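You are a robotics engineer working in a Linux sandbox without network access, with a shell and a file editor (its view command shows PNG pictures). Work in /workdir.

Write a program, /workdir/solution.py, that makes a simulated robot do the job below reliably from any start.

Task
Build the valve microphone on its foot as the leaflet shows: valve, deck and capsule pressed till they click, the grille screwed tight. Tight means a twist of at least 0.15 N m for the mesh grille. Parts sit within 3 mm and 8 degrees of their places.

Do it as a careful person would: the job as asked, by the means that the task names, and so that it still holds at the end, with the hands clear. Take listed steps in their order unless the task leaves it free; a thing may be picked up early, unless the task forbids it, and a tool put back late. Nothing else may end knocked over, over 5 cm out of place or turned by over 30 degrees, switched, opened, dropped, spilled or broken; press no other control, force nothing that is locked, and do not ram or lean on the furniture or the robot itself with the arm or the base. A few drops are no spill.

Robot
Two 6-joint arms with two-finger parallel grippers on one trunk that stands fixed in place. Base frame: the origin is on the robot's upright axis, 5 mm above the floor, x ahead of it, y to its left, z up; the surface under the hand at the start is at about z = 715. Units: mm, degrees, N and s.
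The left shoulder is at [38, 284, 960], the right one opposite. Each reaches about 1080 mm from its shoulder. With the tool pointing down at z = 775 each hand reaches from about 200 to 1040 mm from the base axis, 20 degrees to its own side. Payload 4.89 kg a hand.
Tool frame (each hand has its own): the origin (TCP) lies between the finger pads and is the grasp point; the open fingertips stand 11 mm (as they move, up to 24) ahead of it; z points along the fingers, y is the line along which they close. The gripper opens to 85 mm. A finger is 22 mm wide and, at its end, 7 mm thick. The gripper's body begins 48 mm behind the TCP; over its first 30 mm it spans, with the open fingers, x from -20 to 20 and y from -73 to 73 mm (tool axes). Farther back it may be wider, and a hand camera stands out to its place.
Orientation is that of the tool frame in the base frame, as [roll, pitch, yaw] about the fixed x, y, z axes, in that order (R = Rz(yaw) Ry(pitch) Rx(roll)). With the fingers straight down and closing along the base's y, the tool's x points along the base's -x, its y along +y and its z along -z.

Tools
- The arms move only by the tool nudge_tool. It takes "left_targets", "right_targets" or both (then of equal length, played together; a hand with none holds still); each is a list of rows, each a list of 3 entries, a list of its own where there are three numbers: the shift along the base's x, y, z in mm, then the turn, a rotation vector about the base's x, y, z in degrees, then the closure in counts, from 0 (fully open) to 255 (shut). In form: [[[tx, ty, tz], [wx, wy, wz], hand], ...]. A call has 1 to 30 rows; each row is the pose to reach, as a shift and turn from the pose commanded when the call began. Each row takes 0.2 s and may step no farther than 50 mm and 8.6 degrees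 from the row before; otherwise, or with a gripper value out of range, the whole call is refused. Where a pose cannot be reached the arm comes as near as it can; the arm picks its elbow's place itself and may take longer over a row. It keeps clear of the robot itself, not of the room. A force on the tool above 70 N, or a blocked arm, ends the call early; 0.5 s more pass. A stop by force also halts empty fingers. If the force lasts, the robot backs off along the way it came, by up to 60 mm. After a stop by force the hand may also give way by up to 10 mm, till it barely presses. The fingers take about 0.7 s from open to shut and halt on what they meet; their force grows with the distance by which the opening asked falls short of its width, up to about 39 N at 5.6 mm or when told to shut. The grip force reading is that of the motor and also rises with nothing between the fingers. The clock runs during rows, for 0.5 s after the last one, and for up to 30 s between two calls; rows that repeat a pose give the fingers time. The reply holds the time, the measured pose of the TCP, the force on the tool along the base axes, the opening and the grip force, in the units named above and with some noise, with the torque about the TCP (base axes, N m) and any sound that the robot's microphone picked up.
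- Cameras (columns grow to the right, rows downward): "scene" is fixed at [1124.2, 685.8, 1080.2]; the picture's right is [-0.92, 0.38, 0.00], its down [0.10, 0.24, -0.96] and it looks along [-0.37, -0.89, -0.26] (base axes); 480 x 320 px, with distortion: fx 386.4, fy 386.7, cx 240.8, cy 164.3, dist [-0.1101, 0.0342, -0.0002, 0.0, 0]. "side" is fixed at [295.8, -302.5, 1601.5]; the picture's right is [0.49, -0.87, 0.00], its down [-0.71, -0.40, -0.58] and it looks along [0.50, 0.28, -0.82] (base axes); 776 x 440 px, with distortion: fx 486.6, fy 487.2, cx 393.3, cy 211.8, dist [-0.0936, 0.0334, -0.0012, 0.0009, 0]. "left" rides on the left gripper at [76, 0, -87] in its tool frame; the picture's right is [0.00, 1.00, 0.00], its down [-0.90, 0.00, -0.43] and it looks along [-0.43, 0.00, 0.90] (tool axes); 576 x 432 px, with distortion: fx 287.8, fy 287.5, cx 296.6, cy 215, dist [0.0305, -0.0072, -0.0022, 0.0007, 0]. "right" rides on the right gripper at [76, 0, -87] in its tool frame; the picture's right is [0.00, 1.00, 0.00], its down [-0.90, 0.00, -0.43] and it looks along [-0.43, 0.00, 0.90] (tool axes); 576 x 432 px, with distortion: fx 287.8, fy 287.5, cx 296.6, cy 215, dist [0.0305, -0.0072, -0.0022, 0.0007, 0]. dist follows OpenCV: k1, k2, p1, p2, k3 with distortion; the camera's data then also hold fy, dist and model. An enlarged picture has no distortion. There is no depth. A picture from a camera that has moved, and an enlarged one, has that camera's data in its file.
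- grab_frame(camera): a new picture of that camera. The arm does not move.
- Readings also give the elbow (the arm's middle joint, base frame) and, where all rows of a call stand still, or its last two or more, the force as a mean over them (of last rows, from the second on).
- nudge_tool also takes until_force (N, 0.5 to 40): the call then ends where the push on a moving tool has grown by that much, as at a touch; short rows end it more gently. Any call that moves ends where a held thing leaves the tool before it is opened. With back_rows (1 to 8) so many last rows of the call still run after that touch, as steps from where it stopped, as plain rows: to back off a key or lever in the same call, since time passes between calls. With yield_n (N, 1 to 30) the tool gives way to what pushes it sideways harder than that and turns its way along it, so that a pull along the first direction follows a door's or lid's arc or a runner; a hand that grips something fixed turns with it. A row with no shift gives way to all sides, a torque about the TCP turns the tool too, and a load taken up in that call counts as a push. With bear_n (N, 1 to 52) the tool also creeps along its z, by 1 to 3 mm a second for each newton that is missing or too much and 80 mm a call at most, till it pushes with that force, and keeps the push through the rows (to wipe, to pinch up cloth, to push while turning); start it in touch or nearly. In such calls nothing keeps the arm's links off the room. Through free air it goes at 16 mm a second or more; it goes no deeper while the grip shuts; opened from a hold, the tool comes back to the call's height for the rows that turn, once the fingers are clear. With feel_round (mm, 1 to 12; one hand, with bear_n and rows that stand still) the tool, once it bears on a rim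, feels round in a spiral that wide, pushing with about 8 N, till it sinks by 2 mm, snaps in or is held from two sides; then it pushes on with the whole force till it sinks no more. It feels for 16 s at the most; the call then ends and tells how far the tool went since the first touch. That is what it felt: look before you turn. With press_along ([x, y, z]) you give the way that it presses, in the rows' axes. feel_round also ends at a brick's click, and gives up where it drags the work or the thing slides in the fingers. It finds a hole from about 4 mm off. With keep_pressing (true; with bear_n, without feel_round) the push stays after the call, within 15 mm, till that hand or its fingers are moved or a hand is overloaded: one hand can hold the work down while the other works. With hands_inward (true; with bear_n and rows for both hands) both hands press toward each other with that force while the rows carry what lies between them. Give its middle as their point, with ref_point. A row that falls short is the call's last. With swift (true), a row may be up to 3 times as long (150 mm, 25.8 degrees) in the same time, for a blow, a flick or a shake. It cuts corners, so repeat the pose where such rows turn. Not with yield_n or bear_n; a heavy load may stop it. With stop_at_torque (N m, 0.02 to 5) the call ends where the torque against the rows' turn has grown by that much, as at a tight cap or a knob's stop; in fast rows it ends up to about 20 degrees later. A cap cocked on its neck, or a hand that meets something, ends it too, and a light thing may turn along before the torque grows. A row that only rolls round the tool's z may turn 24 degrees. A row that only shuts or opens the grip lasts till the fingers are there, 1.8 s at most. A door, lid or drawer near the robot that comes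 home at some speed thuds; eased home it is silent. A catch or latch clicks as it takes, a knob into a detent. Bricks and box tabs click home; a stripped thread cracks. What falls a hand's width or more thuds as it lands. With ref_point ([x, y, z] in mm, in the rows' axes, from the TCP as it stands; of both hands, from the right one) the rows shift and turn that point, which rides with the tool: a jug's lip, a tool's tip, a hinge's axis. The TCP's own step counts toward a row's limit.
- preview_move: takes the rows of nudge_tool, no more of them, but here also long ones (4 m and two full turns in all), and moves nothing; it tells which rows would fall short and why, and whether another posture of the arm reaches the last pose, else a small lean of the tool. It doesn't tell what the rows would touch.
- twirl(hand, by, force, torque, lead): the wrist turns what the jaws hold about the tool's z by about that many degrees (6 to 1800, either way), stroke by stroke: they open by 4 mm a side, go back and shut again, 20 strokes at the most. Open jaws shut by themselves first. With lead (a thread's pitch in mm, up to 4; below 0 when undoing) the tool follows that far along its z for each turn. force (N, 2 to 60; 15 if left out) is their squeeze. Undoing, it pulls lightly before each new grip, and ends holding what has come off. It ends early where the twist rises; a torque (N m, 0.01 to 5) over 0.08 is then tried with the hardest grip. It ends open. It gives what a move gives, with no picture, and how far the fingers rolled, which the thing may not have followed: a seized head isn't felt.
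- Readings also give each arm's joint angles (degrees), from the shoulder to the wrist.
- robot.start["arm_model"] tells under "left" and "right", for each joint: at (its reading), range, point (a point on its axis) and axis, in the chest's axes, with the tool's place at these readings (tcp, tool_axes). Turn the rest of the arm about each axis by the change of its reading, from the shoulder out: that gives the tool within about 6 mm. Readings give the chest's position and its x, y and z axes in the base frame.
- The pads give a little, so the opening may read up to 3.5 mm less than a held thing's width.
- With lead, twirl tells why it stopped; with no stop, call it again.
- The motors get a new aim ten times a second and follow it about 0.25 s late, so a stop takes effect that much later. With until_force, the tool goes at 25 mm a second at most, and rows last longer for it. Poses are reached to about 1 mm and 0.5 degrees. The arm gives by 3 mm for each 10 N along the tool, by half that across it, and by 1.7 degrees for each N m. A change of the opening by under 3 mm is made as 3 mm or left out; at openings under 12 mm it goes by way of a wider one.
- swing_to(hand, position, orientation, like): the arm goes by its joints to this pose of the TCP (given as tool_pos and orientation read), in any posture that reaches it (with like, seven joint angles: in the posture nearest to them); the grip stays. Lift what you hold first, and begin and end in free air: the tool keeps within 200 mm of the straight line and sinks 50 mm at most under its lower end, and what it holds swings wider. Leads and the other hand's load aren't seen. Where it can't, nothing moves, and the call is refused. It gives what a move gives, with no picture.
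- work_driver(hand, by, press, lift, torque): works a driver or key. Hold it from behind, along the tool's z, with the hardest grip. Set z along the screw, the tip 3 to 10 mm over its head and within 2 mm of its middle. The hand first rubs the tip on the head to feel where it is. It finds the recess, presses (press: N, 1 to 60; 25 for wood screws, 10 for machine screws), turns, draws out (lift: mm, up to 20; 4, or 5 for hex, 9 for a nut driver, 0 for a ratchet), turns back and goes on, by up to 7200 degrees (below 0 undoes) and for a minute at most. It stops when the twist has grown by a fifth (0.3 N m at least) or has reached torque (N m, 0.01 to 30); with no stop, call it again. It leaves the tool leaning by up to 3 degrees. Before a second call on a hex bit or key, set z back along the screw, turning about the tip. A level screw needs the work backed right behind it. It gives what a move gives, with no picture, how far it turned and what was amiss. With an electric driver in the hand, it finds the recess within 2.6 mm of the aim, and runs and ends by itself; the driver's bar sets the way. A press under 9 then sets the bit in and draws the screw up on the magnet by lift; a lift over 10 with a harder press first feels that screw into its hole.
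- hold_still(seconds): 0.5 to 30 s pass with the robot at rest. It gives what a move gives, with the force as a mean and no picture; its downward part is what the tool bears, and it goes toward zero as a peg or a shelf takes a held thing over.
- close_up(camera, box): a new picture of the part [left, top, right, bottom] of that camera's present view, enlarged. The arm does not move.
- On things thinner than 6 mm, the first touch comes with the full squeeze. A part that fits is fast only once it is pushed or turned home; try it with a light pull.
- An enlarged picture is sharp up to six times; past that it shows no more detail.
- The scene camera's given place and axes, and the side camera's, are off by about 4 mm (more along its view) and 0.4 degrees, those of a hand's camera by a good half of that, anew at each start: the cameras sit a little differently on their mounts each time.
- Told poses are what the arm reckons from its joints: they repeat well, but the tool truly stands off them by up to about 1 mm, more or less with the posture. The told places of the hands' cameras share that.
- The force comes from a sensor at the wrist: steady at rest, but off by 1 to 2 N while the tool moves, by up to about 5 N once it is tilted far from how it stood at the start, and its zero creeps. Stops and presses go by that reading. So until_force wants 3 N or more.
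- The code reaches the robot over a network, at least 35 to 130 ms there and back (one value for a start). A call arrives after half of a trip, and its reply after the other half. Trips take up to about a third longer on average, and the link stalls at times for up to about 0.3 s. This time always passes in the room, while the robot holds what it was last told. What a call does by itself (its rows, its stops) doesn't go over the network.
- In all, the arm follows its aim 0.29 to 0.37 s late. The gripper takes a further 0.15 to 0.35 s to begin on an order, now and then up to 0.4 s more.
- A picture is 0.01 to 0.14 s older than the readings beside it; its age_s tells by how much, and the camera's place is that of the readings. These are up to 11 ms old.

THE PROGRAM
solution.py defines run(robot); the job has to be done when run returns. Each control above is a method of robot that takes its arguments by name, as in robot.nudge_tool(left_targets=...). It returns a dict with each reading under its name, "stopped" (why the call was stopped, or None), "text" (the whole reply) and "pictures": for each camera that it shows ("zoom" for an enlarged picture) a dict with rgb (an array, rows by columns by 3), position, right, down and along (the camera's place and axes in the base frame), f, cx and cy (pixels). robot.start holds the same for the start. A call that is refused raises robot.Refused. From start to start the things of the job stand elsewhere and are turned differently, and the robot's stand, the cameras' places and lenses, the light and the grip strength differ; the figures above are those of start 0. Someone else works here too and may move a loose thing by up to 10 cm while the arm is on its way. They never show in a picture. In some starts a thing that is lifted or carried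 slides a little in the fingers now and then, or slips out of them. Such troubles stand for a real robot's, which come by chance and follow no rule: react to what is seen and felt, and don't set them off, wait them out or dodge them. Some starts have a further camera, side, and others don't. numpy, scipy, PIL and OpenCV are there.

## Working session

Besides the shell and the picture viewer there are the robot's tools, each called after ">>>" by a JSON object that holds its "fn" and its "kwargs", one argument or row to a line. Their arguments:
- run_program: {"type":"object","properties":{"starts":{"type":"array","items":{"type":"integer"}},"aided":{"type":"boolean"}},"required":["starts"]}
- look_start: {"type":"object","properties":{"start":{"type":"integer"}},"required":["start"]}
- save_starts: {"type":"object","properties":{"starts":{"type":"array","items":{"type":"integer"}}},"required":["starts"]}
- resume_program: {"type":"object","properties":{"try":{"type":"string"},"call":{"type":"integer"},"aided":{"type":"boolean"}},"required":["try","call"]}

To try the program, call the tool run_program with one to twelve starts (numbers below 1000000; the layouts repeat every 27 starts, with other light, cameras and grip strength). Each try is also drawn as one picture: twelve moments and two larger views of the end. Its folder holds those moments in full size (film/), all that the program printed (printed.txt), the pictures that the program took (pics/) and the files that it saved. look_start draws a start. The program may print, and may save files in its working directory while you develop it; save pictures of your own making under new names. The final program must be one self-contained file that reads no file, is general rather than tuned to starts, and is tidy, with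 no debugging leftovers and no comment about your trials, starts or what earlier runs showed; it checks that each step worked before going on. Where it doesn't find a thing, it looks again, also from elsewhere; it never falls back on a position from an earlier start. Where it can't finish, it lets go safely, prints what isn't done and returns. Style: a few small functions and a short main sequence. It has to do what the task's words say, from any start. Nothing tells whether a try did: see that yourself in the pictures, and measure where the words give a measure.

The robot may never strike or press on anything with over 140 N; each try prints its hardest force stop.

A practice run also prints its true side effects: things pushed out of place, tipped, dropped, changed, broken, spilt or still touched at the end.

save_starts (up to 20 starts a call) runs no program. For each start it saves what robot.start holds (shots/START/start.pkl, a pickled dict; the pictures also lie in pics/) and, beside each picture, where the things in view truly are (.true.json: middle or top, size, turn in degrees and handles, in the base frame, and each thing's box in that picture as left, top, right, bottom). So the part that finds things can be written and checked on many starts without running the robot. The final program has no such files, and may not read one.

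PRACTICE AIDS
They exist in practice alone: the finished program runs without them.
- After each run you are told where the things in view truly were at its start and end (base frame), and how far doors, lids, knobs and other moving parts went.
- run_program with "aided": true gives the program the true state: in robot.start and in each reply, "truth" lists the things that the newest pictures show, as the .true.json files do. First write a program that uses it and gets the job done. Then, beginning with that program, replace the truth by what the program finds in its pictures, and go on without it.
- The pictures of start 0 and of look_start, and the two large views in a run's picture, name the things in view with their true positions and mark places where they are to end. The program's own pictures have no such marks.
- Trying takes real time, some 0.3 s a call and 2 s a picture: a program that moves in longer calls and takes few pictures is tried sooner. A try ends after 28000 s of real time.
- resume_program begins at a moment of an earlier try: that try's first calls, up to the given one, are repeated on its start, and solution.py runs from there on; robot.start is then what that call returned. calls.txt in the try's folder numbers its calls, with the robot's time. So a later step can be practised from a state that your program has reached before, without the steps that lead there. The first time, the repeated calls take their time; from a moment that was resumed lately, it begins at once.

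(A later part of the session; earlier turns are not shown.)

View /workdir/v/a.png

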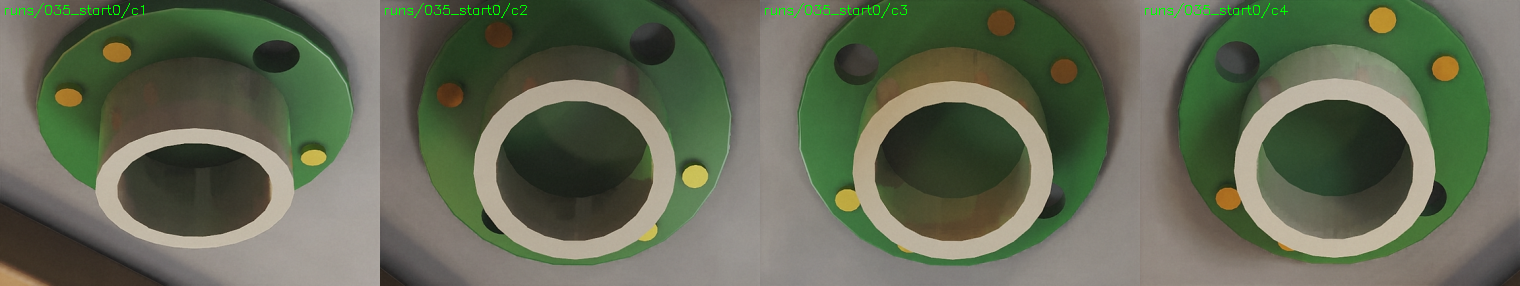

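```bash
cd /workdir && ls && wc -l src/*.py
```

```text
CK
__pycache__
bak
ck
data
dbg1.py
dev.py
ed.py
ex1.py
ex3.py
ex4.py
lay.py
lg.sh
mic.py
mk.py
mont.py
o1
o2
old
pics
runs
sc1.py
shots
solution.py
src
st1.py
st2.py
start0
stub.py
t10.py
t11.py
t6.py
t7.py
t8.py
t9.py
top.py
tr.py
v
vm.py
vm2.py
vs.py
  247 src/p1_base.py
  146 src/p2_shapes.py
  177 src/p3_fit.py
   98 src/p4_stereo.py
  161 src/p5_plan.py
  130 src/p6_find.py
  134 src/p7_survey.py
  116 src/p8_grasp.py
  364 src/p9_job.py
 1573 total
```

```bash
cd /workdir && cat src/p1_base.py src/p2_shapes.py
```

```text
import collections
import contextlib
import copy
import functools
import itertools
import re

import cv2
import numpy as np
from numpy.linalg import inv, norm
from scipy import ndimage
from scipy.spatial import cKDTree
from scipy.spatial.transform import Rotation


class Trouble(Exception):
    """A step did not work."""


class NoWay(Trouble):
    """A move could not be planned."""


class Lost(Trouble):
    """A part is not where it was thought to be."""


# ---------------------------------------------------------------- poses (4 x 4, mm, degrees)

def frame(position=(0, 0, 0), axes=np.eye(3)):
    pose = np.eye(4)
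    pose[:3, :3], pose[:3, 3] = axes, position
    return pose


def shift(x=0, y=0, z=0):
    return frame((x, y, z))


def turn(x=0, y=0, z=0):
    return frame(axes=Rotation.from_rotvec((x, y, z), degrees=True).as_matrix())


def step(six):
    return shift(*six[:3]) @ turn(*six[3:6])


def apply(pose, points):
    return points @ np.swapaxes(pose[..., :3, :3], -1, -2) + pose[..., None, :3, 3]


def unit(v):
    return v / (norm(v, axis=-1, keepdims=True) + 1e-12)


def difference(start, goal):
    """The shift and the rotation vector, in base axes, that lead from start to goal."""
    rotation = Rotation.from_matrix(goal[:3, :3] @ start[:3, :3].T)
    return goal[:3, 3] - start[:3, 3], rotation.as_rotvec(degrees=True)


def between(start, goal, mm=45, degrees=8):
    """Poses on the straight way to goal, without start."""
    move, rotation = difference(start, goal)
    n = int(np.ceil(max(norm(move) / mm, norm(rotation) / degrees, 1)))
    return [frame(start[:3, 3] + move * k, turn(*rotation * k)[:3, :3] @ start[:3, :3])
            for k in np.arange(1, n + 1) / n]


DOWN = turn(y=180)
UP = np.array([0, 0, 1.0])


# ---------------------------------------------------------------- the arms

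SIDES = {'left': 1, 'right': -1}
UPPER_ARM, FOREARM, WRIST_STEP, WRIST_SIDE, HAND_LENGTH = 425, 392, 100, 134, 242
JOINT_RANGE = np.array([[-160, -85, 20, -55, 25, -166], [160, 105, 156, 260, 155, 166]])


def arm_base(side):
    return np.array([60, 420 * side, 960.0])


def arm_plane(heading):
    zero = np.zeros_like(heading)
    return (np.stack([np.cos(heading), np.sin(heading), zero], -1),
            np.stack([-np.sin(heading), np.cos(heading), zero], -1))


def dot(a, b):
    return (a * b).sum(-1)


def joints_for(side, poses, leeway=0):
    """Joint angles that reach the tool poses, NaN where none do."""
    x, y, z, at = (poses[..., :3, k] for k in range(4))
    wrist = at - HAND_LENGTH * z - arm_base(side)
    with np.errstate(invalid='ignore'):
        heading = (np.arctan2(wrist[..., 1], wrist[..., 0])
                   + side * np.arcsin(WRIST_SIDE / norm(wrist[..., :2], axis=-1)))
        ahead, across = arm_plane(heading)
        link = unit(np.cross(z, across))
        out, up = dot(wrist - WRIST_STEP * link, ahead), (wrist - WRIST_STEP * link)[..., 2]
        elbow = np.arccos((out ** 2 + up ** 2 - UPPER_ARM ** 2 - FOREARM ** 2) / (2 * UPPER_ARM * FOREARM))
        lift = np.arctan2(out, up) - np.arctan2(FOREARM * np.sin(elbow), UPPER_ARM + FOREARM * np.cos(elbow))
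        q = np.degrees(np.stack([
            -side * heading, lift, elbow, lift + elbow + np.arctan2(link[..., 2], dot(link, ahead)),
            np.arccos(side * dot(z, across)), np.arctan2(-side * dot(y, link), -dot(x, link))], -1))
        within = ((q >= JOINT_RANGE[0] - leeway) & (q <= JOINT_RANGE[1] + leeway)).all(-1, keepdims=True)
    return np.where(within, q, np.nan)


def chain(side, joints):
    """The tool poses at these joint angles, and the points along the arm from base to wrist."""
    q = np.radians(np.moveaxis(joints, -1, 0))[..., None]
    ahead, across = arm_plane(-side * q[0, ..., 0])
    inward = -side * across
    base = arm_base(side) + 0 * ahead
    elbow = base + UPPER_ARM * (np.sin(q[1]) * ahead + np.cos(q[1]) * UP)
    end = elbow + FOREARM * (np.sin(q[1] + q[2]) * ahead + np.cos(q[1] + q[2]) * UP)
    link = np.cos(q[3] - q[1] - q[2]) * ahead + np.sin(q[3] - q[1] - q[2]) * UP
    wrist = end + WRIST_STEP * link + WRIST_SIDE * inward
    z = side * np.cos(q[4]) * across + np.sin(q[4]) * np.cross(across, link)
    x = -np.cos(q[5]) * link + side * np.sin(q[5]) * np.cross(z, link)
    poses = np.zeros(z.shape[:-1] + (4, 4))
    poses[..., :3, :] = np.stack([x, np.cross(z, x), z, wrist + HAND_LENGTH * z], -1)
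    poses[..., 3, 3] = 1
    points = [base, base + 138 * inward, elbow + 138 * inward, elbow + 7 * inward, end + 7 * inward,
              end + WRIST_SIDE * inward, wrist, wrist + 140 * z]
    return poses, np.stack(points, -2)


def fingertip(width):
    """How far the fingertips stand ahead of the TCP at this opening."""
    return np.sqrt(57.15 ** 2 - (width / 2 - 4.9) ** 2) - 32.04


def camera_pose(picture):
    axes = np.array([picture[k] for k in ('right', 'down', 'along')], float).T
    return frame(picture['position'], Rotation.from_matrix(axes).as_matrix())


def lens_matrix(picture):
    return np.array([[picture['f'], 0, picture['cx']], [0, picture['f'], picture['cy']], [0, 0, 1]])


def unhindered(reply):
    if reply['stopped']:
        raise Trouble(reply['stopped'])


class Arm:
    """An arm with its camera; part is what it holds, and held the pose of that in the tool frame."""

    def __init__(self, robot, name):
        self.robot, self.name, self.side = robot, name, SIDES[name]
        self.closure, self.opening, self.clicks_owed = 0, 85, 0
        self.part = self.held = self.gripped = None
        self.read(robot.start)
        self.lens = robot.start['pictures'][name]
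        self.eye = self.told_eye = inv(self.pose) @ camera_pose(self.lens)

    def call(self, tool, **arguments):
        try:
            return getattr(self.robot, tool)(**arguments)
        except self.robot.Refused as refusal:
            raise Trouble('%s was refused: %s' % (tool, refusal)) from None

    def read(self, reply):
        axes = Rotation.from_euler('xyz', reply[self.name + '_orientation'], degrees=True).as_matrix()
        self.stand(frame(reply[self.name + '_tool_pos'], axes))
        self.width = reply[self.name + '_width']
        self.force = np.array(reply[self.name + '_contact_force'])
        self.torque = np.array(reply[self.name + '_wrist_torque'])
        heard = ''.join(re.findall('heard:.*', reply['text']))
        self.clicks_owed += heard.count('pop') - heard.count('snap') - heard.count('click')
        if self.part and ('left the tool' in (reply['stopped'] or '') or self.width < 4):
            name, self.part = self.part.name, None
            raise Lost('the %s slipped out of the fingers' % name)
        return reply

    def stand(self, pose):
        self.pose = pose
        if self.part:
            self.part.pose = pose @ self.held

    @property
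    def joints(self):
        return joints_for(self.side, self.pose, leeway=30)

    def follow(self, poses, degrees=8.5, **options):
        """Go through the poses, up to the first stop; gives the last reply."""
        while True:
            poses = between(self.pose, poses[0], 49, degrees) + list(poses[1:])
            rows = [[*(v.tolist() for v in difference(self.pose, pose)), self.closure] for pose in poses[:30]]
            reply, poses = self.read(self.call('nudge_tool', **{self.name + '_targets': rows}, **options)), poses[30:]
            if reply['stopped'] or not poses:
                return reply

    def move(self, goal, mm=45, **options):
        return self.follow(between(self.pose, goal, mm), **options)

    def go(self, goal, mm=45, **options):
        """A straight move on which nothing should be met."""
        unhindered(self.move(goal, mm, **options))

    def ease(self, goal, **options):
        """Come down on the goal in rows that are short enough to leave no lag, yet not skipped."""
        poses = between(self.pose, shift(z=5) @ goal, 12) if self.pose[2, 3] > goal[2, 3] + 7 else []
        unhindered(self.follow(poses + [shift(z=2.4) @ goal, goal], **options))

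    def bear(self, poses, force, **options):
        """Go through the poses while pushing down with this force."""
        return self.follow(poses, bear_n=force, press_along=[0, 0, -1], **options)

    def open_to(self, width):
        self.closure = int(np.clip(round((85 - width) * 3), 0, 255))
        return self.follow([self.pose])

    def photograph(self, box):
        picture = self.call('close_up', camera=self.name, box=[int(v) for v in box])['pictures']['zoom']
        self.stand(camera_pose(picture) @ inv(self.told_eye))
        return View(picture['rgb'], lens_matrix(picture), self.pose, self.eye)

    def look(self, point=None, radius=None):
        """An undistorted picture of the whole view, or of so much round a point."""
        size = np.array(self.lens['rgb'].shape[1::-1])
        middle, half = size / 2, size / 2
        if point is not None:
            seen = lens_matrix(self.lens) @ apply(inv(self.pose @ self.eye), np.array([point]))[0]
            half = half * np.clip(2 * radius * self.lens['f'] / seen[2] / size[1], 1 / 6, 1)
            middle = np.clip(seen[:2] / seen[2], half, size - half)
        return self.photograph([*(middle - half), *(middle + half)])

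    def look_closely(self):
        """The view above the fingers at three times the size, put together from enlarged pictures."""
        whole, size = self.look(), np.array(self.lens['rgb'].shape[1::-1])
        enlarge, shape = np.diag([3.0, 3, 1]), (3 * whole.size[0], 2 * whole.size[1])
        rgb = cv2.warpAffine(whole.rgb, enlarge[:2], shape, borderMode=cv2.BORDER_REPLICATE)
        for corner in itertools.product((0, 0.32, 0.64), (0, 0.32)):
            tile = self.photograph([*(size * corner), *(size * np.add(corner, 0.36))])
            warp = (enlarge @ whole.matrix @ inv(tile.matrix))[:2]
            inside = cv2.warpAffine(np.ones(tile.size[::-1], 'u1'), warp, shape, flags=cv2.INTER_NEAREST) > 0
            patch = cv2.warpAffine(tile.rgb, warp, shape, borderMode=cv2.BORDER_REPLICATE)[inside]
            rgb[inside] = np.minimum(patch * (rgb[inside].mean(0) / patch.mean(0)), 255)
        return View(rgb, enlarge @ whole.matrix, self.pose, self.eye)


# ---------------------------------------------------------------- the parts' shapes

# Each part is a few turned bodies at nominal size, upright as it is built in: (x of the body's axis,
# whether it is opaque, profile). A profile lists (radius, height, 1 for a sharp edge).
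RODS = (15.2, -15.2)
BODIES = {
    'foot': [(0, True, [(0, 0, 0), (57.9, 0, 1), (57.9, 10.85, 1), (14, 17, 0), (11.5, 17, 0), (11.5, 38, 0),
                        (24, 38, 1), (24, 44.06, 1), (20.18, 44.06, 1), (20.18, 49.33, 1), (12.59, 49.33, 1),
                        (12.59, 56.96, 1), (11.17, 56.96, 1), (11.17, 49.33, 1), (0, 49.33, 0)]),
             *[(x, True, [(0, 49, 0), (2.11, 49, 0), (2.11, 133.02, 1), (1.29, 134.1, 1), (0, 134.1, 0)])
               for x in RODS]],
    'can': [(0, True, [(0, 0, 0), (9.6, 0, 1), (10.54, 1.1, 1), (10.54, 21.5, 1), (9.6, 22.6, 1), (6.91, 22.6, 1),
                       (0, 22.6, 0)])],
    'card': [(0, True, [(0, 0, 0), (19.67, 0, 1), (19.67, 2.82, 1), (11.8, 2.82, 1), (11.8, 13.89, 1),
                        (9.11, 13.89, 1), (9.11, 2.82, 1), (0, 2.82, 0)]),
             *[(x, False, [(2.65, 2.82, 1)]) for x in RODS]],
    'valve': [(0, True, [(0, 0, 0), (8, 0, 0), (8.93, 1.1, 1), (8.93, 12.1, 1), (5.44, 12.1, 0), (5.44, 35, 0),
                         (7.78, 35, 0), (7.78, 37.45, 1), (0, 37.45, 0)]),
              (0, False, [(0, 13, 0), (8.9, 13, 0), (8.9, 37, 0), (7, 42, 0), (0, 44.8, 0)])],
    'deck': [(0, True, [(0, 0, 0), (19.75, 0, 1), (19.75, 9.73, 1), (19.75, 17.65, 1), (5.18, 17.65, 1),
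                        (5.18, 9.73, 1), (0, 9.73, 0)]),
             *[(x, False, [(2.5, 0, 1)]) for x in RODS]],
    'capsule': [(0, True, [(0, 0, 0), (3.9, 0, 1), (4.95, 1.1, 1), (4.95, 7.4, 1), (14.95, 7.4, 1),
                           (14.95, 18.15, 1), (13.97, 19.3, 1), (11.34, 19.3, 1), (0, 19.3, 0)])],
    'ring': [(0, True, [(20.6, 0, 1), (24.2, 0, 1), (24.2, 9.8, 1), (20.6, 9.8, 1), (20.6, 0, 0)])],
    'tube': [(0, True, [(20.6, 0, 1), (24, 0, 1), (24, 83.5, 1), (20.6, 83.5, 1), (20.6, 0, 0)])],
    'grille': [(0, True, [(20, 0, 1), (24.28, 0, 1), (24.28, 10.2, 1), (24.28, 39.7, 1), (21.95, 45.4, 1),
                          (12, 49.6, 0), (0, 50, 0), (0, 42, 0), (20, 42, 0), (20, 0, 0)])],
    'foam': [(0, True, [(24.8, 0, 1), (29.47, 0, 1), (29.47, 35.8, 1), (27, 43.8, 0), (18.9, 49.8, 0), (0, 52, 0),
                        (0, 36, 0), (24.8, 36, 0), (24.8, 0, 0)])],
    'holder': [(0, True, [(6, 0, 0), (12, 0, 1), (12, 9.5, 1), (6, 9.5, 1), (6, 0, 0)])],
}

# The leaflet's steps: how high above the foot's sole each part sits, and how high it begins to be guided.
SEATS = {'can': (49.6, 57), 'card': (72.2, 134.1), 'valve': (75.5, 85.8), 'deck': (128.9, 134.1),
         'capsule': (140.3, 146.8), 'ring': (44.4, 146.8), 'tube': (54.3, 146.8), 'grille': (139, 147),
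         'foam': (153, 189)}
CLICKING = ('valve', 'deck', 'capsule')
KEYED = ('card', 'deck')
REVERSIBLE = ('ring', 'tube')


class Lathe:
    """One turned body."""

    def __init__(self, x, opaque, profile, size, raised=0):
        self.x, self.opaque, self.profile = x * size, opaque, np.add(profile, (0, raised, 0)) * (size, size, 1)
        corners = (self.profile[:, :2] + (0, 100)) * 4
        section = cv2.fillPoly(np.zeros((1400, 680), np.uint8), [np.round(corners * 8).astype(np.int32)], 1, shift=3)
        self.field = (cv2.distanceTransform(1 - section, cv2.DIST_L2, 5)
                      - cv2.distanceTransform(section, cv2.DIST_L2, 5) + section) / 4
        self.circles = self.sweep([(r, z, a, 0, 0, 1) for r, z, sharp in self.profile if sharp
                                   for a in np.linspace(0, 2 * np.pi, int(np.clip(4 * r, 20, 80)), False)])

    def distance(self, points):
        """From the surface, below zero inside; about 100 for all that is far away."""
        row = np.clip(points[..., 2] * 4 + 400.5, 0, 1399).astype(int)
        column = np.minimum(np.hypot(points[..., 0] - self.x, points[..., 1]) * 4 + 0.5, 679).astype(int)
        return self.field[row, column]

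    def sweep(self, rows):
        """Points and directions from rows of radius, height, angle and the rates at which these change."""
        r, z, a, dr, dz, around = np.reshape(rows, (-1, 6)).T
        cos, sin = np.cos(a), np.sin(a)
        return np.stack([np.transpose([self.x + r * cos, r * sin, z]),
                         unit(np.transpose([dr * cos - around * sin, dr * sin + around * cos, dz]))], 1)

    def outline(self, eye):
        """Points and directions along the sharp edges, and along the contour as seen from eye."""
        rows = []
        distance, bearing = np.hypot(eye[0] - self.x, eye[1]), np.arctan2(eye[1], eye[0] - self.x)
        for (r, z, _), (dr, dz, _) in zip(self.profile.tolist(), np.diff(self.profile, axis=0).tolist()):
            if dz > 1.5 and abs(r + dr / dz * (eye[2] - z)) < distance:
                aside, n = np.arccos((r + dr / dz * (eye[2] - z)) / distance), min(int(dz / 1.5) + 1, 30)
                rows += [(r + (k + 0.5) / n * dr, z + (k + 0.5) / n * dz, bearing + a, dr, dz, 0)
                         for a in (aside, -aside) for k in range(n)]
        return np.vstack([self.circles, self.sweep(rows)])


class Part:
    """A thing of the job: its shape, and its pose (under its middle, z along its axis) once that is known."""

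    def __init__(self, name, size, pose=None, built=()):
        self.name, self.size, self.pose, self.swell = name, size, pose, 0
        self.built, self.spin_known = built, False
        self.bodies = [Lathe(*body, size) for body in BODIES[name]]
        self.bodies += [Lathe(*body, size, SEATS[other][0]) for other in built for body in BODIES[other]]
        corners = np.vstack([body.profile[:, :2] for body in self.bodies])
        self.radius, self.height = corners.max(0)
        self.reach = np.hypot(self.radius, self.height / 2)
        self.rim = np.array([(r * np.cos(a), r * np.sin(a), z) for r, z in self.bodies[0].profile[:, :2] if r
                             for a in np.arange(16) * np.pi / 8])

    @property
    def middle(self):
        return self.pose[:3, 3] + self.pose[:3, 2] * self.height / 2

    def distance(self, points):
        local = apply(inv(self.pose), points)
        return np.min([body.distance(local) for body in self.bodies], 0)

    def hides(self, points, eye):
        """Which points the part hides from eye; both are given in its own frame."""
        way = unit(eye - points)
        nearest = dot(UP * self.height / 2 - points, way)
        depth = np.linspace(np.maximum(nearest - self.reach, 0.7), np.maximum(nearest + self.reach, 0.7),
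                            int(self.reach) + 10)
        ray = points + depth[..., None] * way
        return np.any([(body.distance(ray) < -0.2).any(0) for body in self.bodies if body.opaque], 0)

    def edges(self, eye, most):
        """At most so many points on the edges that show from eye, all in the part's own frame."""
        edges = np.vstack([body.outline(eye) for body in self.bodies])
        edges = edges[::len(edges) // most + 1]
        return edges[~self.hides(edges[:, 0], eye)]


def pad_edges(side):
    """Edges of a fully open finger's pad that its camera sees, in the tool frame."""
    lines = np.array([[(-10.69, 42.5, 6), (-10.69, 42.5, -22)], [(-6, 42.5, 11), (6, 42.5, 11)],
                      [(9.7, 44, 9.72), (9.7, 49, 9.72)], [(10.69, 49.42, 6), (10.69, 49.42, -24)],
                      [(10.69, 44.38, 6), (10.69, 44.38, -24)], [(10.69, 44.5, -25.89), (10.69, 49, -25.89)]])
    return np.array([(a + k * (b - a), unit(b - a)) for a, b in lines * (1, side, 1) for k in np.linspace(0, 1, 14)])


@functools.lru_cache(maxsize=None)
def hand_balls(width):
    """The hand at this opening as balls (x, y, z, radius) in the tool frame."""
    half, tip = width / 2, fingertip(width)
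    knuckle = 54 + width / 8
    bars = [(7.5, (half + 3.5, tip - 3.5), (half + 3.5, tip - 34), 3.5),
            (5.5, (half + 6, tip - 11), (half + 6, tip - 36), 5.7),
            (8, (half + 10, tip - 42), (half + 10, tip - 42), 7.5),
            (14, (half + 7, tip - 46), (13, -72), 6.5),
            (5, (half + 16, tip - 45), (knuckle, -52), 10.5),
            (5, (knuckle, -52), (knuckle - 5, -78), 11),
            (5, (knuckle - 5, -78), (30, -80), 11),
            (14, (3, -55), (14, -55), 7)]
    balls = [(x, side * y, z, r) for wide, a, b, r in bars for side in (1, -1)
             for x in np.linspace(-wide, wide, int(2 * wide / r / 1.3) + 2)
             for y, z in np.linspace(a, b, int(norm(np.subtract(a, b)) / r / 1.1) + 1)]
    body = [(0, 0, -80, 26), (0, 0, -103, 40), (0, 0, -130, 44), (45, 0, -118, 12), (60, 0, -110, 12)]
    camera = [(x, y, z, 14) for x, z in ((73, -100), (86, -94)) for y in (-4, 4)]
    return np.array(balls + body + camera)
```

```bash
cd /workdir && cat src/p9_job.py
```

```text
# ---------------------------------------------------------------- handling the parts

def examine(world, arm, part):
    """Measure a loose part from close by; gives it as it is, and the views."""
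    others = world.others(part)
    arm.open_to(85)
    views = (views_of(world, arm, part.middle, part.reach + 14, (200, 260), 2, 20)
             or views_of(world, arm, part.middle, part.reach + 14, (330, 400), 2, 20))
    fits = [copy.copy(part)] + [placed(part, part.pose @ end_for_end(part))] * (part.name in ('can', 'deck'))
    for fit in fits:
        fit.support = locate(fit, views, [4, 4, 3, 3, 3, 0.01, 1], fit.pose[:3, :3], others, 85, slack=9,
                             reaches=(1.3, 0.8, 0.5, 0.3, 0.2))
    part = max((slide(fit, views, hiders=others) for fit in fits), key=lambda fit: fit.evidence)
    if part.support < 0.45:
        raise Lost('the %s is not where it was' % part.name)
    if part.name == 'card':
        part = keyed(part, views, others)
    elif not part.spin_known:
        up = part.pose[2, :3]
        part.pose = part.pose @ turn(z=np.degrees(np.arctan2(up[1], up[0])))
    world.parts[part.name] = part
    return part, views


def keyed(part, views, hiders=()):
    """The part, turned so that its two holes lie as the views show them."""
    part = spun(part, views, hiders)
    locate(part, views, [0.5, 0.5, 0.5, 0.5, 0.5, 4, 0.01], part.pose[:3, :3], hiders)
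    part.spin_known = True
    return part


def pick(world, arm, part, grip, views):
    """Take the part with this grip, after a last look, and lift it."""
    arm.opening = min(grip.width + OPENING, 85)
    arm.open_to(arm.opening)
    travel(world, arm, part.pose @ grip.pose @ shift(z=-STANDOFF))
    last, others = arm.look(part.middle, part.reach + 10), world.others(part)
    spread = [1, 1, 1, 0.5, 0.5, 2 if part.name == 'card' else 0.01, 0.7]
    if locate(copy.copy(part), [last], spread, part.pose[:3, :3], others, arm.width, slack=2) < 0.4:
        raise Lost('the %s has been moved' % part.name)
    locate(part, views + [last], spread, part.pose[:3, :3], others, arm.width)
    arm.go(part.pose @ grip.pose @ shift(z=-25), until_force=8)
    arm.go(part.pose @ grip.pose, mm=2.5, until_force=6)
    held = inv(arm.pose) @ part.pose
    held[1, 3] -= apply(held, grip.pose[None, :3, 3] * UP)[0, 1]
    arm.open_to(grip.width - 5 if part.name == 'foam' else 0)
    if abs(arm.width + 2 - grip.width) > 4.5:
        raise Lost('the fingers missed the %s' % part.name)
    arm.part, arm.held, arm.gripped = part, held, held
    lift(world, arm)
    arm.clicks_owed = int(part.name in CLICKING)
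    check_hold(arm)


def lift(world, arm):
    """Raise the held part till it is free; let go if it holds fast."""
    name = arm.part.name
    if arm.move(shift(z=headroom(world, arm.part.pose)) @ arm.pose, mm=5, until_force=6)['stopped']:
        let_go(arm)
        arm.clicks_owed = 0
        raise Lost('the %s does not come free' % name)


def check_hold(arm):
    """See how the part now sits between the fingers, unless they squeeze it out of shape."""
    part = arm.part
    if part.name == 'foam':
        return
    views = [arm.look(part.middle, part.reach + 9)]
    across, axis = arm.pose[:3, 1], part.pose[:3, 2]
    axes = Rotation.from_matrix(np.c_[np.cross(across, axis), across, axis]).as_matrix()
    spin = 3 if part.name == 'card' else 0.01
    firm, slid = (placed(part, arm.pose @ arm.gripped) for _ in range(2))
    firm.support = locate(firm, views, [0.5, 0.5, 0.6, 0.3, 1, spin, 0.7], axes, width=arm.width, slack=1.5)
    slid.support = locate(slid, views, [1.5, 0.5, 5, 0.5, 6, spin, 0.7], axes, width=arm.width, slack=9,
                          reaches=(2, 1.3, 0.8, 0.5, 0.3, 0.2))
    fit = slid if slid.support > firm.support + 0.1 else firm
    if fit.support < 0.4:
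        raise Lost('the %s does not sit in the fingers as it should' % part.name)
    part.pose, arm.held = fit.pose, inv(arm.pose) @ fit.pose
    if fit is slid:
        arm.gripped = arm.held


def let_go(arm):
    """Open the fingers a little and draw them back."""
    arm.part = None
    arm.open_to(arm.opening)
    arm.go(arm.pose @ shift(z=-STANDOFF), mm=15)


def best_turn(world, arm, goals):
    """Of these poses for the held part, the one with the most room for the arm."""
    rise = headroom(world, goals[0])
    poses = np.array(goals) @ inv(arm.held)
    costs = awkwardness(world, arm, poses, arm.width + 2, rise)
    if costs.min() >= NEVER:
        raise NoWay('the %s cannot be put there with this grip' % arm.part.name)
    return goals[np.argmin(costs + 0.2 * norm(poses[:, :3, 0] - arm.pose[:3, 0], axis=1))]


def set_down(world, arm):
    """Put the held part on a free spot: upright if the grip allows, else on its side."""
    part = arm.part
    across = arm.held[1, :3]
    level = turn(z=-np.degrees(np.arctan2(-across[0], across[1])))
    for tilts in ((0,), (90, -90), (180,)):
        with contextlib.suppress(NoWay):
            goal = best_turn(world, arm, [pose @ level for stand in stands(world, arm, part, tilts) for pose in spins(stand)])
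            travel(world, arm, shift(z=45) @ goal @ inv(arm.held))
            arm.move(shift(z=-8) @ goal @ inv(arm.held), mm=3, until_force=4)
            return let_go(arm)
    raise NoWay('there is no place to put the %s down' % part.name)


def show_underside(world, arm):
    """Let the other hand's camera find the holes under the held deck."""
    viewer, deck = world.partner(arm), arm.part
    poses = [frame((x, 30 * arm.side + y, world.table + z)) @ turn(z=-yaw * arm.side) @ turn(y=-tilt) @ DOWN
             for z in (230, 280) for y in (0, 100) for x in (560, 480) for yaw, tilt in ((90, 60), (70, 70))]
    poses = [pose for pose in poses if world.clearance(arm, joints_for(arm.side, pose[None]))[0] > 30]
    for _ in visit(world, arm, poses):
        spots = viewpoints(world, viewer, deck.middle, (260, 310), 999, (50, 60, 70, 80), (0,), 25)
        spots.sort(key=lambda pose: unit((pose @ viewer.eye)[:3, 3] - deck.middle) @ deck.pose[:3, 2])
        for _ in visit(world, viewer, spots[:6:2]):
            views, fit = [viewer.look(deck.middle, deck.reach + 14)], copy.copy(deck)
            if locate(fit, views, [4, 4, 4, 1, 1, 0.01, 0.5], fit.pose[:3, :3], slack=9) > 0.35:
                spin = turn(z=difference(deck.pose, keyed(fit, views).pose)[1] @ deck.pose[:3, 2])
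                arm.held, arm.gripped, deck.spin_known = arm.held @ spin, arm.gripped @ spin, True
                return park(world, viewer, world.foot.middle)
        park(world, viewer, world.foot.middle)
    raise Trouble('the holes under the deck were not seen')


def fetch(world, name):
    """End with the part in the building hand, held so that it can be built in; turn or pass it over if need be."""
    builder, helper = world.builder, world.partner(world.builder)
    for _ in range(4):
        for arm in (builder, helper):
            park(world, world.partner(arm), world.foot.middle)
            part = world.parts[name]
            if not plan_grasp(world, arm, part, stands(world, arm, part, (0, 90, -90))):
                continue
            part, views = examine(world, arm, part)
            grip = plan_grasp(world, arm, part, seats(world, part)) if arm is builder else None
            if grip:
                return pick(world, arm, part, grip, views)
            grip = (plan_grasp(world, arm, part, stands(world, arm, part, (0,)))
                    or plan_grasp(world, arm, part, stands(world, arm, part, (90, -90))))
            if grip:
                pick(world, arm, part, grip, views)
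                set_down(world, arm)
                break
        else:
            break
    raise Lost('the %s cannot be gripped where it seems to be' % name)


# ---------------------------------------------------------------- building

# How far above its seat a part may stand before it is pressed or screwed home.
PROUD = collections.defaultdict(lambda: 2.5, grille=6.5, foam=35)
CLICK_FORCES, FOAM_FORCES = (12, 20, 28, 36, 44, 52, 52), (7,)
TIGHT = 0.32


def check_foot(world, arm):
    """Measure the foot from where the hand stands; tells whether it is still in its place."""
    foot = copy.copy(world.foot)
    foot.pose = shift(z=world.level(foot.middle[None])[0] - foot.pose[2, 3]) @ foot.pose
    views = [arm.look(foot.pose[:3, 3] + UP * 0.45 * foot.height, 0.9 * foot.reach)]
    there = locate(foot, views, [2, 2, 0.5, 0.01, 0.01, 2, 0.01], hiders=[arm.part], width=arm.width, slack=6,
                   reaches=(1.3, 0.8, 0.5, 0.3, 0.2)) > 0.45
    if there:
        world.parts['foot'] = foot
    return there


def lower(world, arm):
    """Bring the held part over its seat and down; tells whether it got there."""
    name = arm.part.name
    height, guided = np.array(SEATS[name]) * world.size
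    goals = [pose for seat in seats(world, arm.part) for pose in spins(seat)[::12 if name in KEYED else 1]]
    seat = inv(world.foot.pose) @ best_turn(world, arm, goals)

    def tool(above):
        return world.foot.pose @ shift(z=above) @ seat @ inv(arm.held)
    travel(world, arm, tool(world.foot.height - height + 20))
    for above in sorted({world.foot.height + 12, guided + 6}, reverse=True):
        arm.ease(tool(above - height), until_force=5)
        check_hold(arm)
        if not check_foot(world, arm):
            lift(world, arm)
            seek_foot(world, arm)
            return False
    arm.go(tool(guided - height + 3))
    arm.move(tool(PROUD[name] - 7.5), mm=2.5, until_force=4)
    for feel in (0, 0, 1.5, 3):
        if arm.pose[2, 3] > tool(PROUD[name])[2, 3]:
            if feel:
                arm.bear([arm.pose] * 3, 9, feel_round=feel)
            arm.move(shift(z=tool(-9)[2, 3] - arm.pose[2, 3]) @ arm.pose, mm=2.5, until_force=9)
    if arm.pose[2, 3] > tool(PROUD[name])[2, 3]:
        lift(world, arm)
        return False
    return True


def insert(world, arm):
    """Put the held part on the foot and let go of it."""
    part = arm.part
    if not any(lower(world, arm) for _ in range(3)):
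        raise Trouble('the %s does not go into its place' % part.name)
    let_go(arm)
    check_seat(world, arm, part)


def above_seat(world, part):
    """How far above its seat the part stands; NEVER unless it is upright on the foot's axis."""
    offsets = [inv(seat @ shift(z=part.height / 2)) @ part.pose @ shift(z=part.height / 2) for seat in seats(world, part)]
    return min(abs(o[2, 3]) if norm(o[:2, 3]) < 3 and o[2, 2] > 0.99 else NEVER for o in offsets)


def check_seat(world, arm, part):
    """Look at a part on the foot; gives how far it stands above its seat."""
    views = [arm.look(part.middle, part.reach + 15)]
    if locate(part, views, [0.5, 0.5, 3, 0.5, 0.5, 0.01, 0.2], hiders=[world.foot], width=arm.width, slack=5) < 0.4:
        raise Lost('the %s is not on the foot' % part.name)
    return above_seat(world, part)


def press(world, arm, part, forces):
    """Push on the top of what is built with the shut fingers, harder and harder, till it clicks."""
    top = max(thing.middle[2] + thing.height / 2 for thing in (part, world.foot)) - world.foot.pose[2, 3]
    options = [(cost + extra, pose) for *tilt, cost in TILTS[:5]
               for poses in [spins(world.foot.pose) @ pads_at(top + 2, 0, *tilt)]
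               for pose, extra in zip(poses, awkwardness(world, arm, poses, 0, 40, [part.name])
                                      + 0.2 * norm(poses[:, :3, 0] - arm.pose[:3, 0], axis=1))]
    cost, goal = min(options, key=lambda option: option[0])
    if cost >= NEVER:
        raise NoWay('there is no room to press the %s' % part.name)
    arm.open_to(0)
    travel(world, arm, shift(z=25) @ goal)
    zero = arm.force
    arm.move(shift(z=-12) @ goal, mm=2.5, until_force=4)
    for force in forces:
        arm.bear([shift(*0.12 * (arm.force - zero)[:2]) @ arm.pose] * 10, force)
        if arm.clicks_owed <= 0:
            break
    arm.go(shift(z=35) @ goal, mm=10)
    arm.open_to(60)


def plan_stroke(world, arm, grille):
    """The grip's width, and the tool poses of as long a clockwise stroke on the grille as the arm can make."""
    axis = frame(grille.pose[:3, 3], world.foot.pose[:3, :3])
    for grip in grips(grille):
        poses = axis @ np.array([turn(z=-angle) for angle in range(0, 600, 8)]) @ grip.pose
        free = awkwardness(world, arm, poses, grip.width, 5, [grille.name]) < 15
        runs = [[pose for pose, _ in run] for usable, run in itertools.groupby(zip(poses, free), lambda pair: pair[1])
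                if usable]
        if runs and len(max(runs, key=len)) > 7:
            return grip.width, max(runs, key=len)[:30]
    raise NoWay('there is no room to turn the grille')


def screw(world, arm, grille):
    """Run the grille down stroke by stroke; then tighten it, bearing down so that the foot does not turn along."""
    width, stroke = plan_stroke(world, arm, grille)
    arm.opening = width + OPENING
    arm.open_to(arm.opening)
    travel(world, arm, stroke[0] @ shift(z=-STANDOFF))
    arm.go(stroke[0], mm=5, until_force=6)
    snug, push = False, 9
    for _ in range(400 // len(stroke)):
        zero = arm.torque[2]
        arm.open_to(0)
        if abs(arm.width + 2 - width) > 4.5:
            raise Lost('the fingers missed the grille')
        if snug:
            for pose in (pose for pair in zip(stroke, stroke[1:8]) for pose in between(*pair, degrees=3)):
                unhindered(arm.bear([pose] * 3, push))
                if arm.torque[2] - zero > TIGHT:
                    return let_go(arm)
            snug, push = False, min(push + 4, 20)
        else:
            snug = arm.bear(stroke[1:], 3, stop_at_torque=0.08)['stopped']
        reached = np.argmin([norm(difference(arm.pose, pose)[1]) for pose in stroke])
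        arm.open_to(arm.opening)
        unhindered(arm.follow(stroke[reached::-1]))
    raise Trouble('the grille does not get tight')


def build_in(world, name):
    """Do one step of the leaflet."""
    arm = world.builder
    if name not in world.parts:
        raise Lost('the %s has not been found' % name)
    if above_seat(world, world.parts[name]) > PROUD[name] or (name in CLICKING and arm.clicks_owed > 0):
        fetch(world, name)
        if name == 'deck':
            show_underside(world, arm)
        insert(world, arm)
    part = world.parts[name]
    if name == 'grille':
        screw(world, arm, part)
    if name == 'foam' or arm.clicks_owed > 0:
        press(world, arm, part, FOAM_FORCES if name == 'foam' else CLICK_FORCES)
    off = check_seat(world, arm, part)
    if arm.clicks_owed > 0 if name in CLICKING else off > 2.5:
        raise Trouble('the %s did not go home' % name)
    world.parts['foot'] = Part('foot', world.size, world.foot.pose, (*world.foot.built, world.parts.pop(name).name))


# ---------------------------------------------------------------- the job

def empty_hands(world):
    """Put down what a hand still holds, and open it."""
    for arm in world.arms:
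        if arm.part:
            lift(world, arm)
            set_down(world, arm)
        elif arm.closure:
            let_go(arm)
        arm.open_to(85)


def insist(world, task, *names):
    """Do a task; after a mishap, free the hands, seek what was lost and begin again."""
    mishap = None
    for _ in range(8):
        try:
            if mishap:
                empty_hands(world)
            if isinstance(mishap, Lost):
                near = [world.parts[name].middle for name in names if name in world.parts]
                if not find_parts(world, names, *near):
                    raise Lost('the %s is nowhere to be seen' % names)
            return task(world, *names)
        except Trouble as trouble:
            print('Mishap:', trouble)
            mishap = trouble
    raise mishap


def withdraw(world):
    empty_hands(world)
    for arm in world.arms if world.parts else ():
        park(world, arm, world.foot.middle)


def run(robot):
    world = World([Arm(robot, name) for name in SIDES])
    try:
        insist(world, survey)
        for name in SEATS:
            insist(world, build_in, name)
    except Trouble as trouble:
        print('Stopped, because %s. Not built in: %s.' % (trouble, ', '.join(world.to_do)))
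    with contextlib.suppress(Trouble):
        insist(world, withdraw)
```

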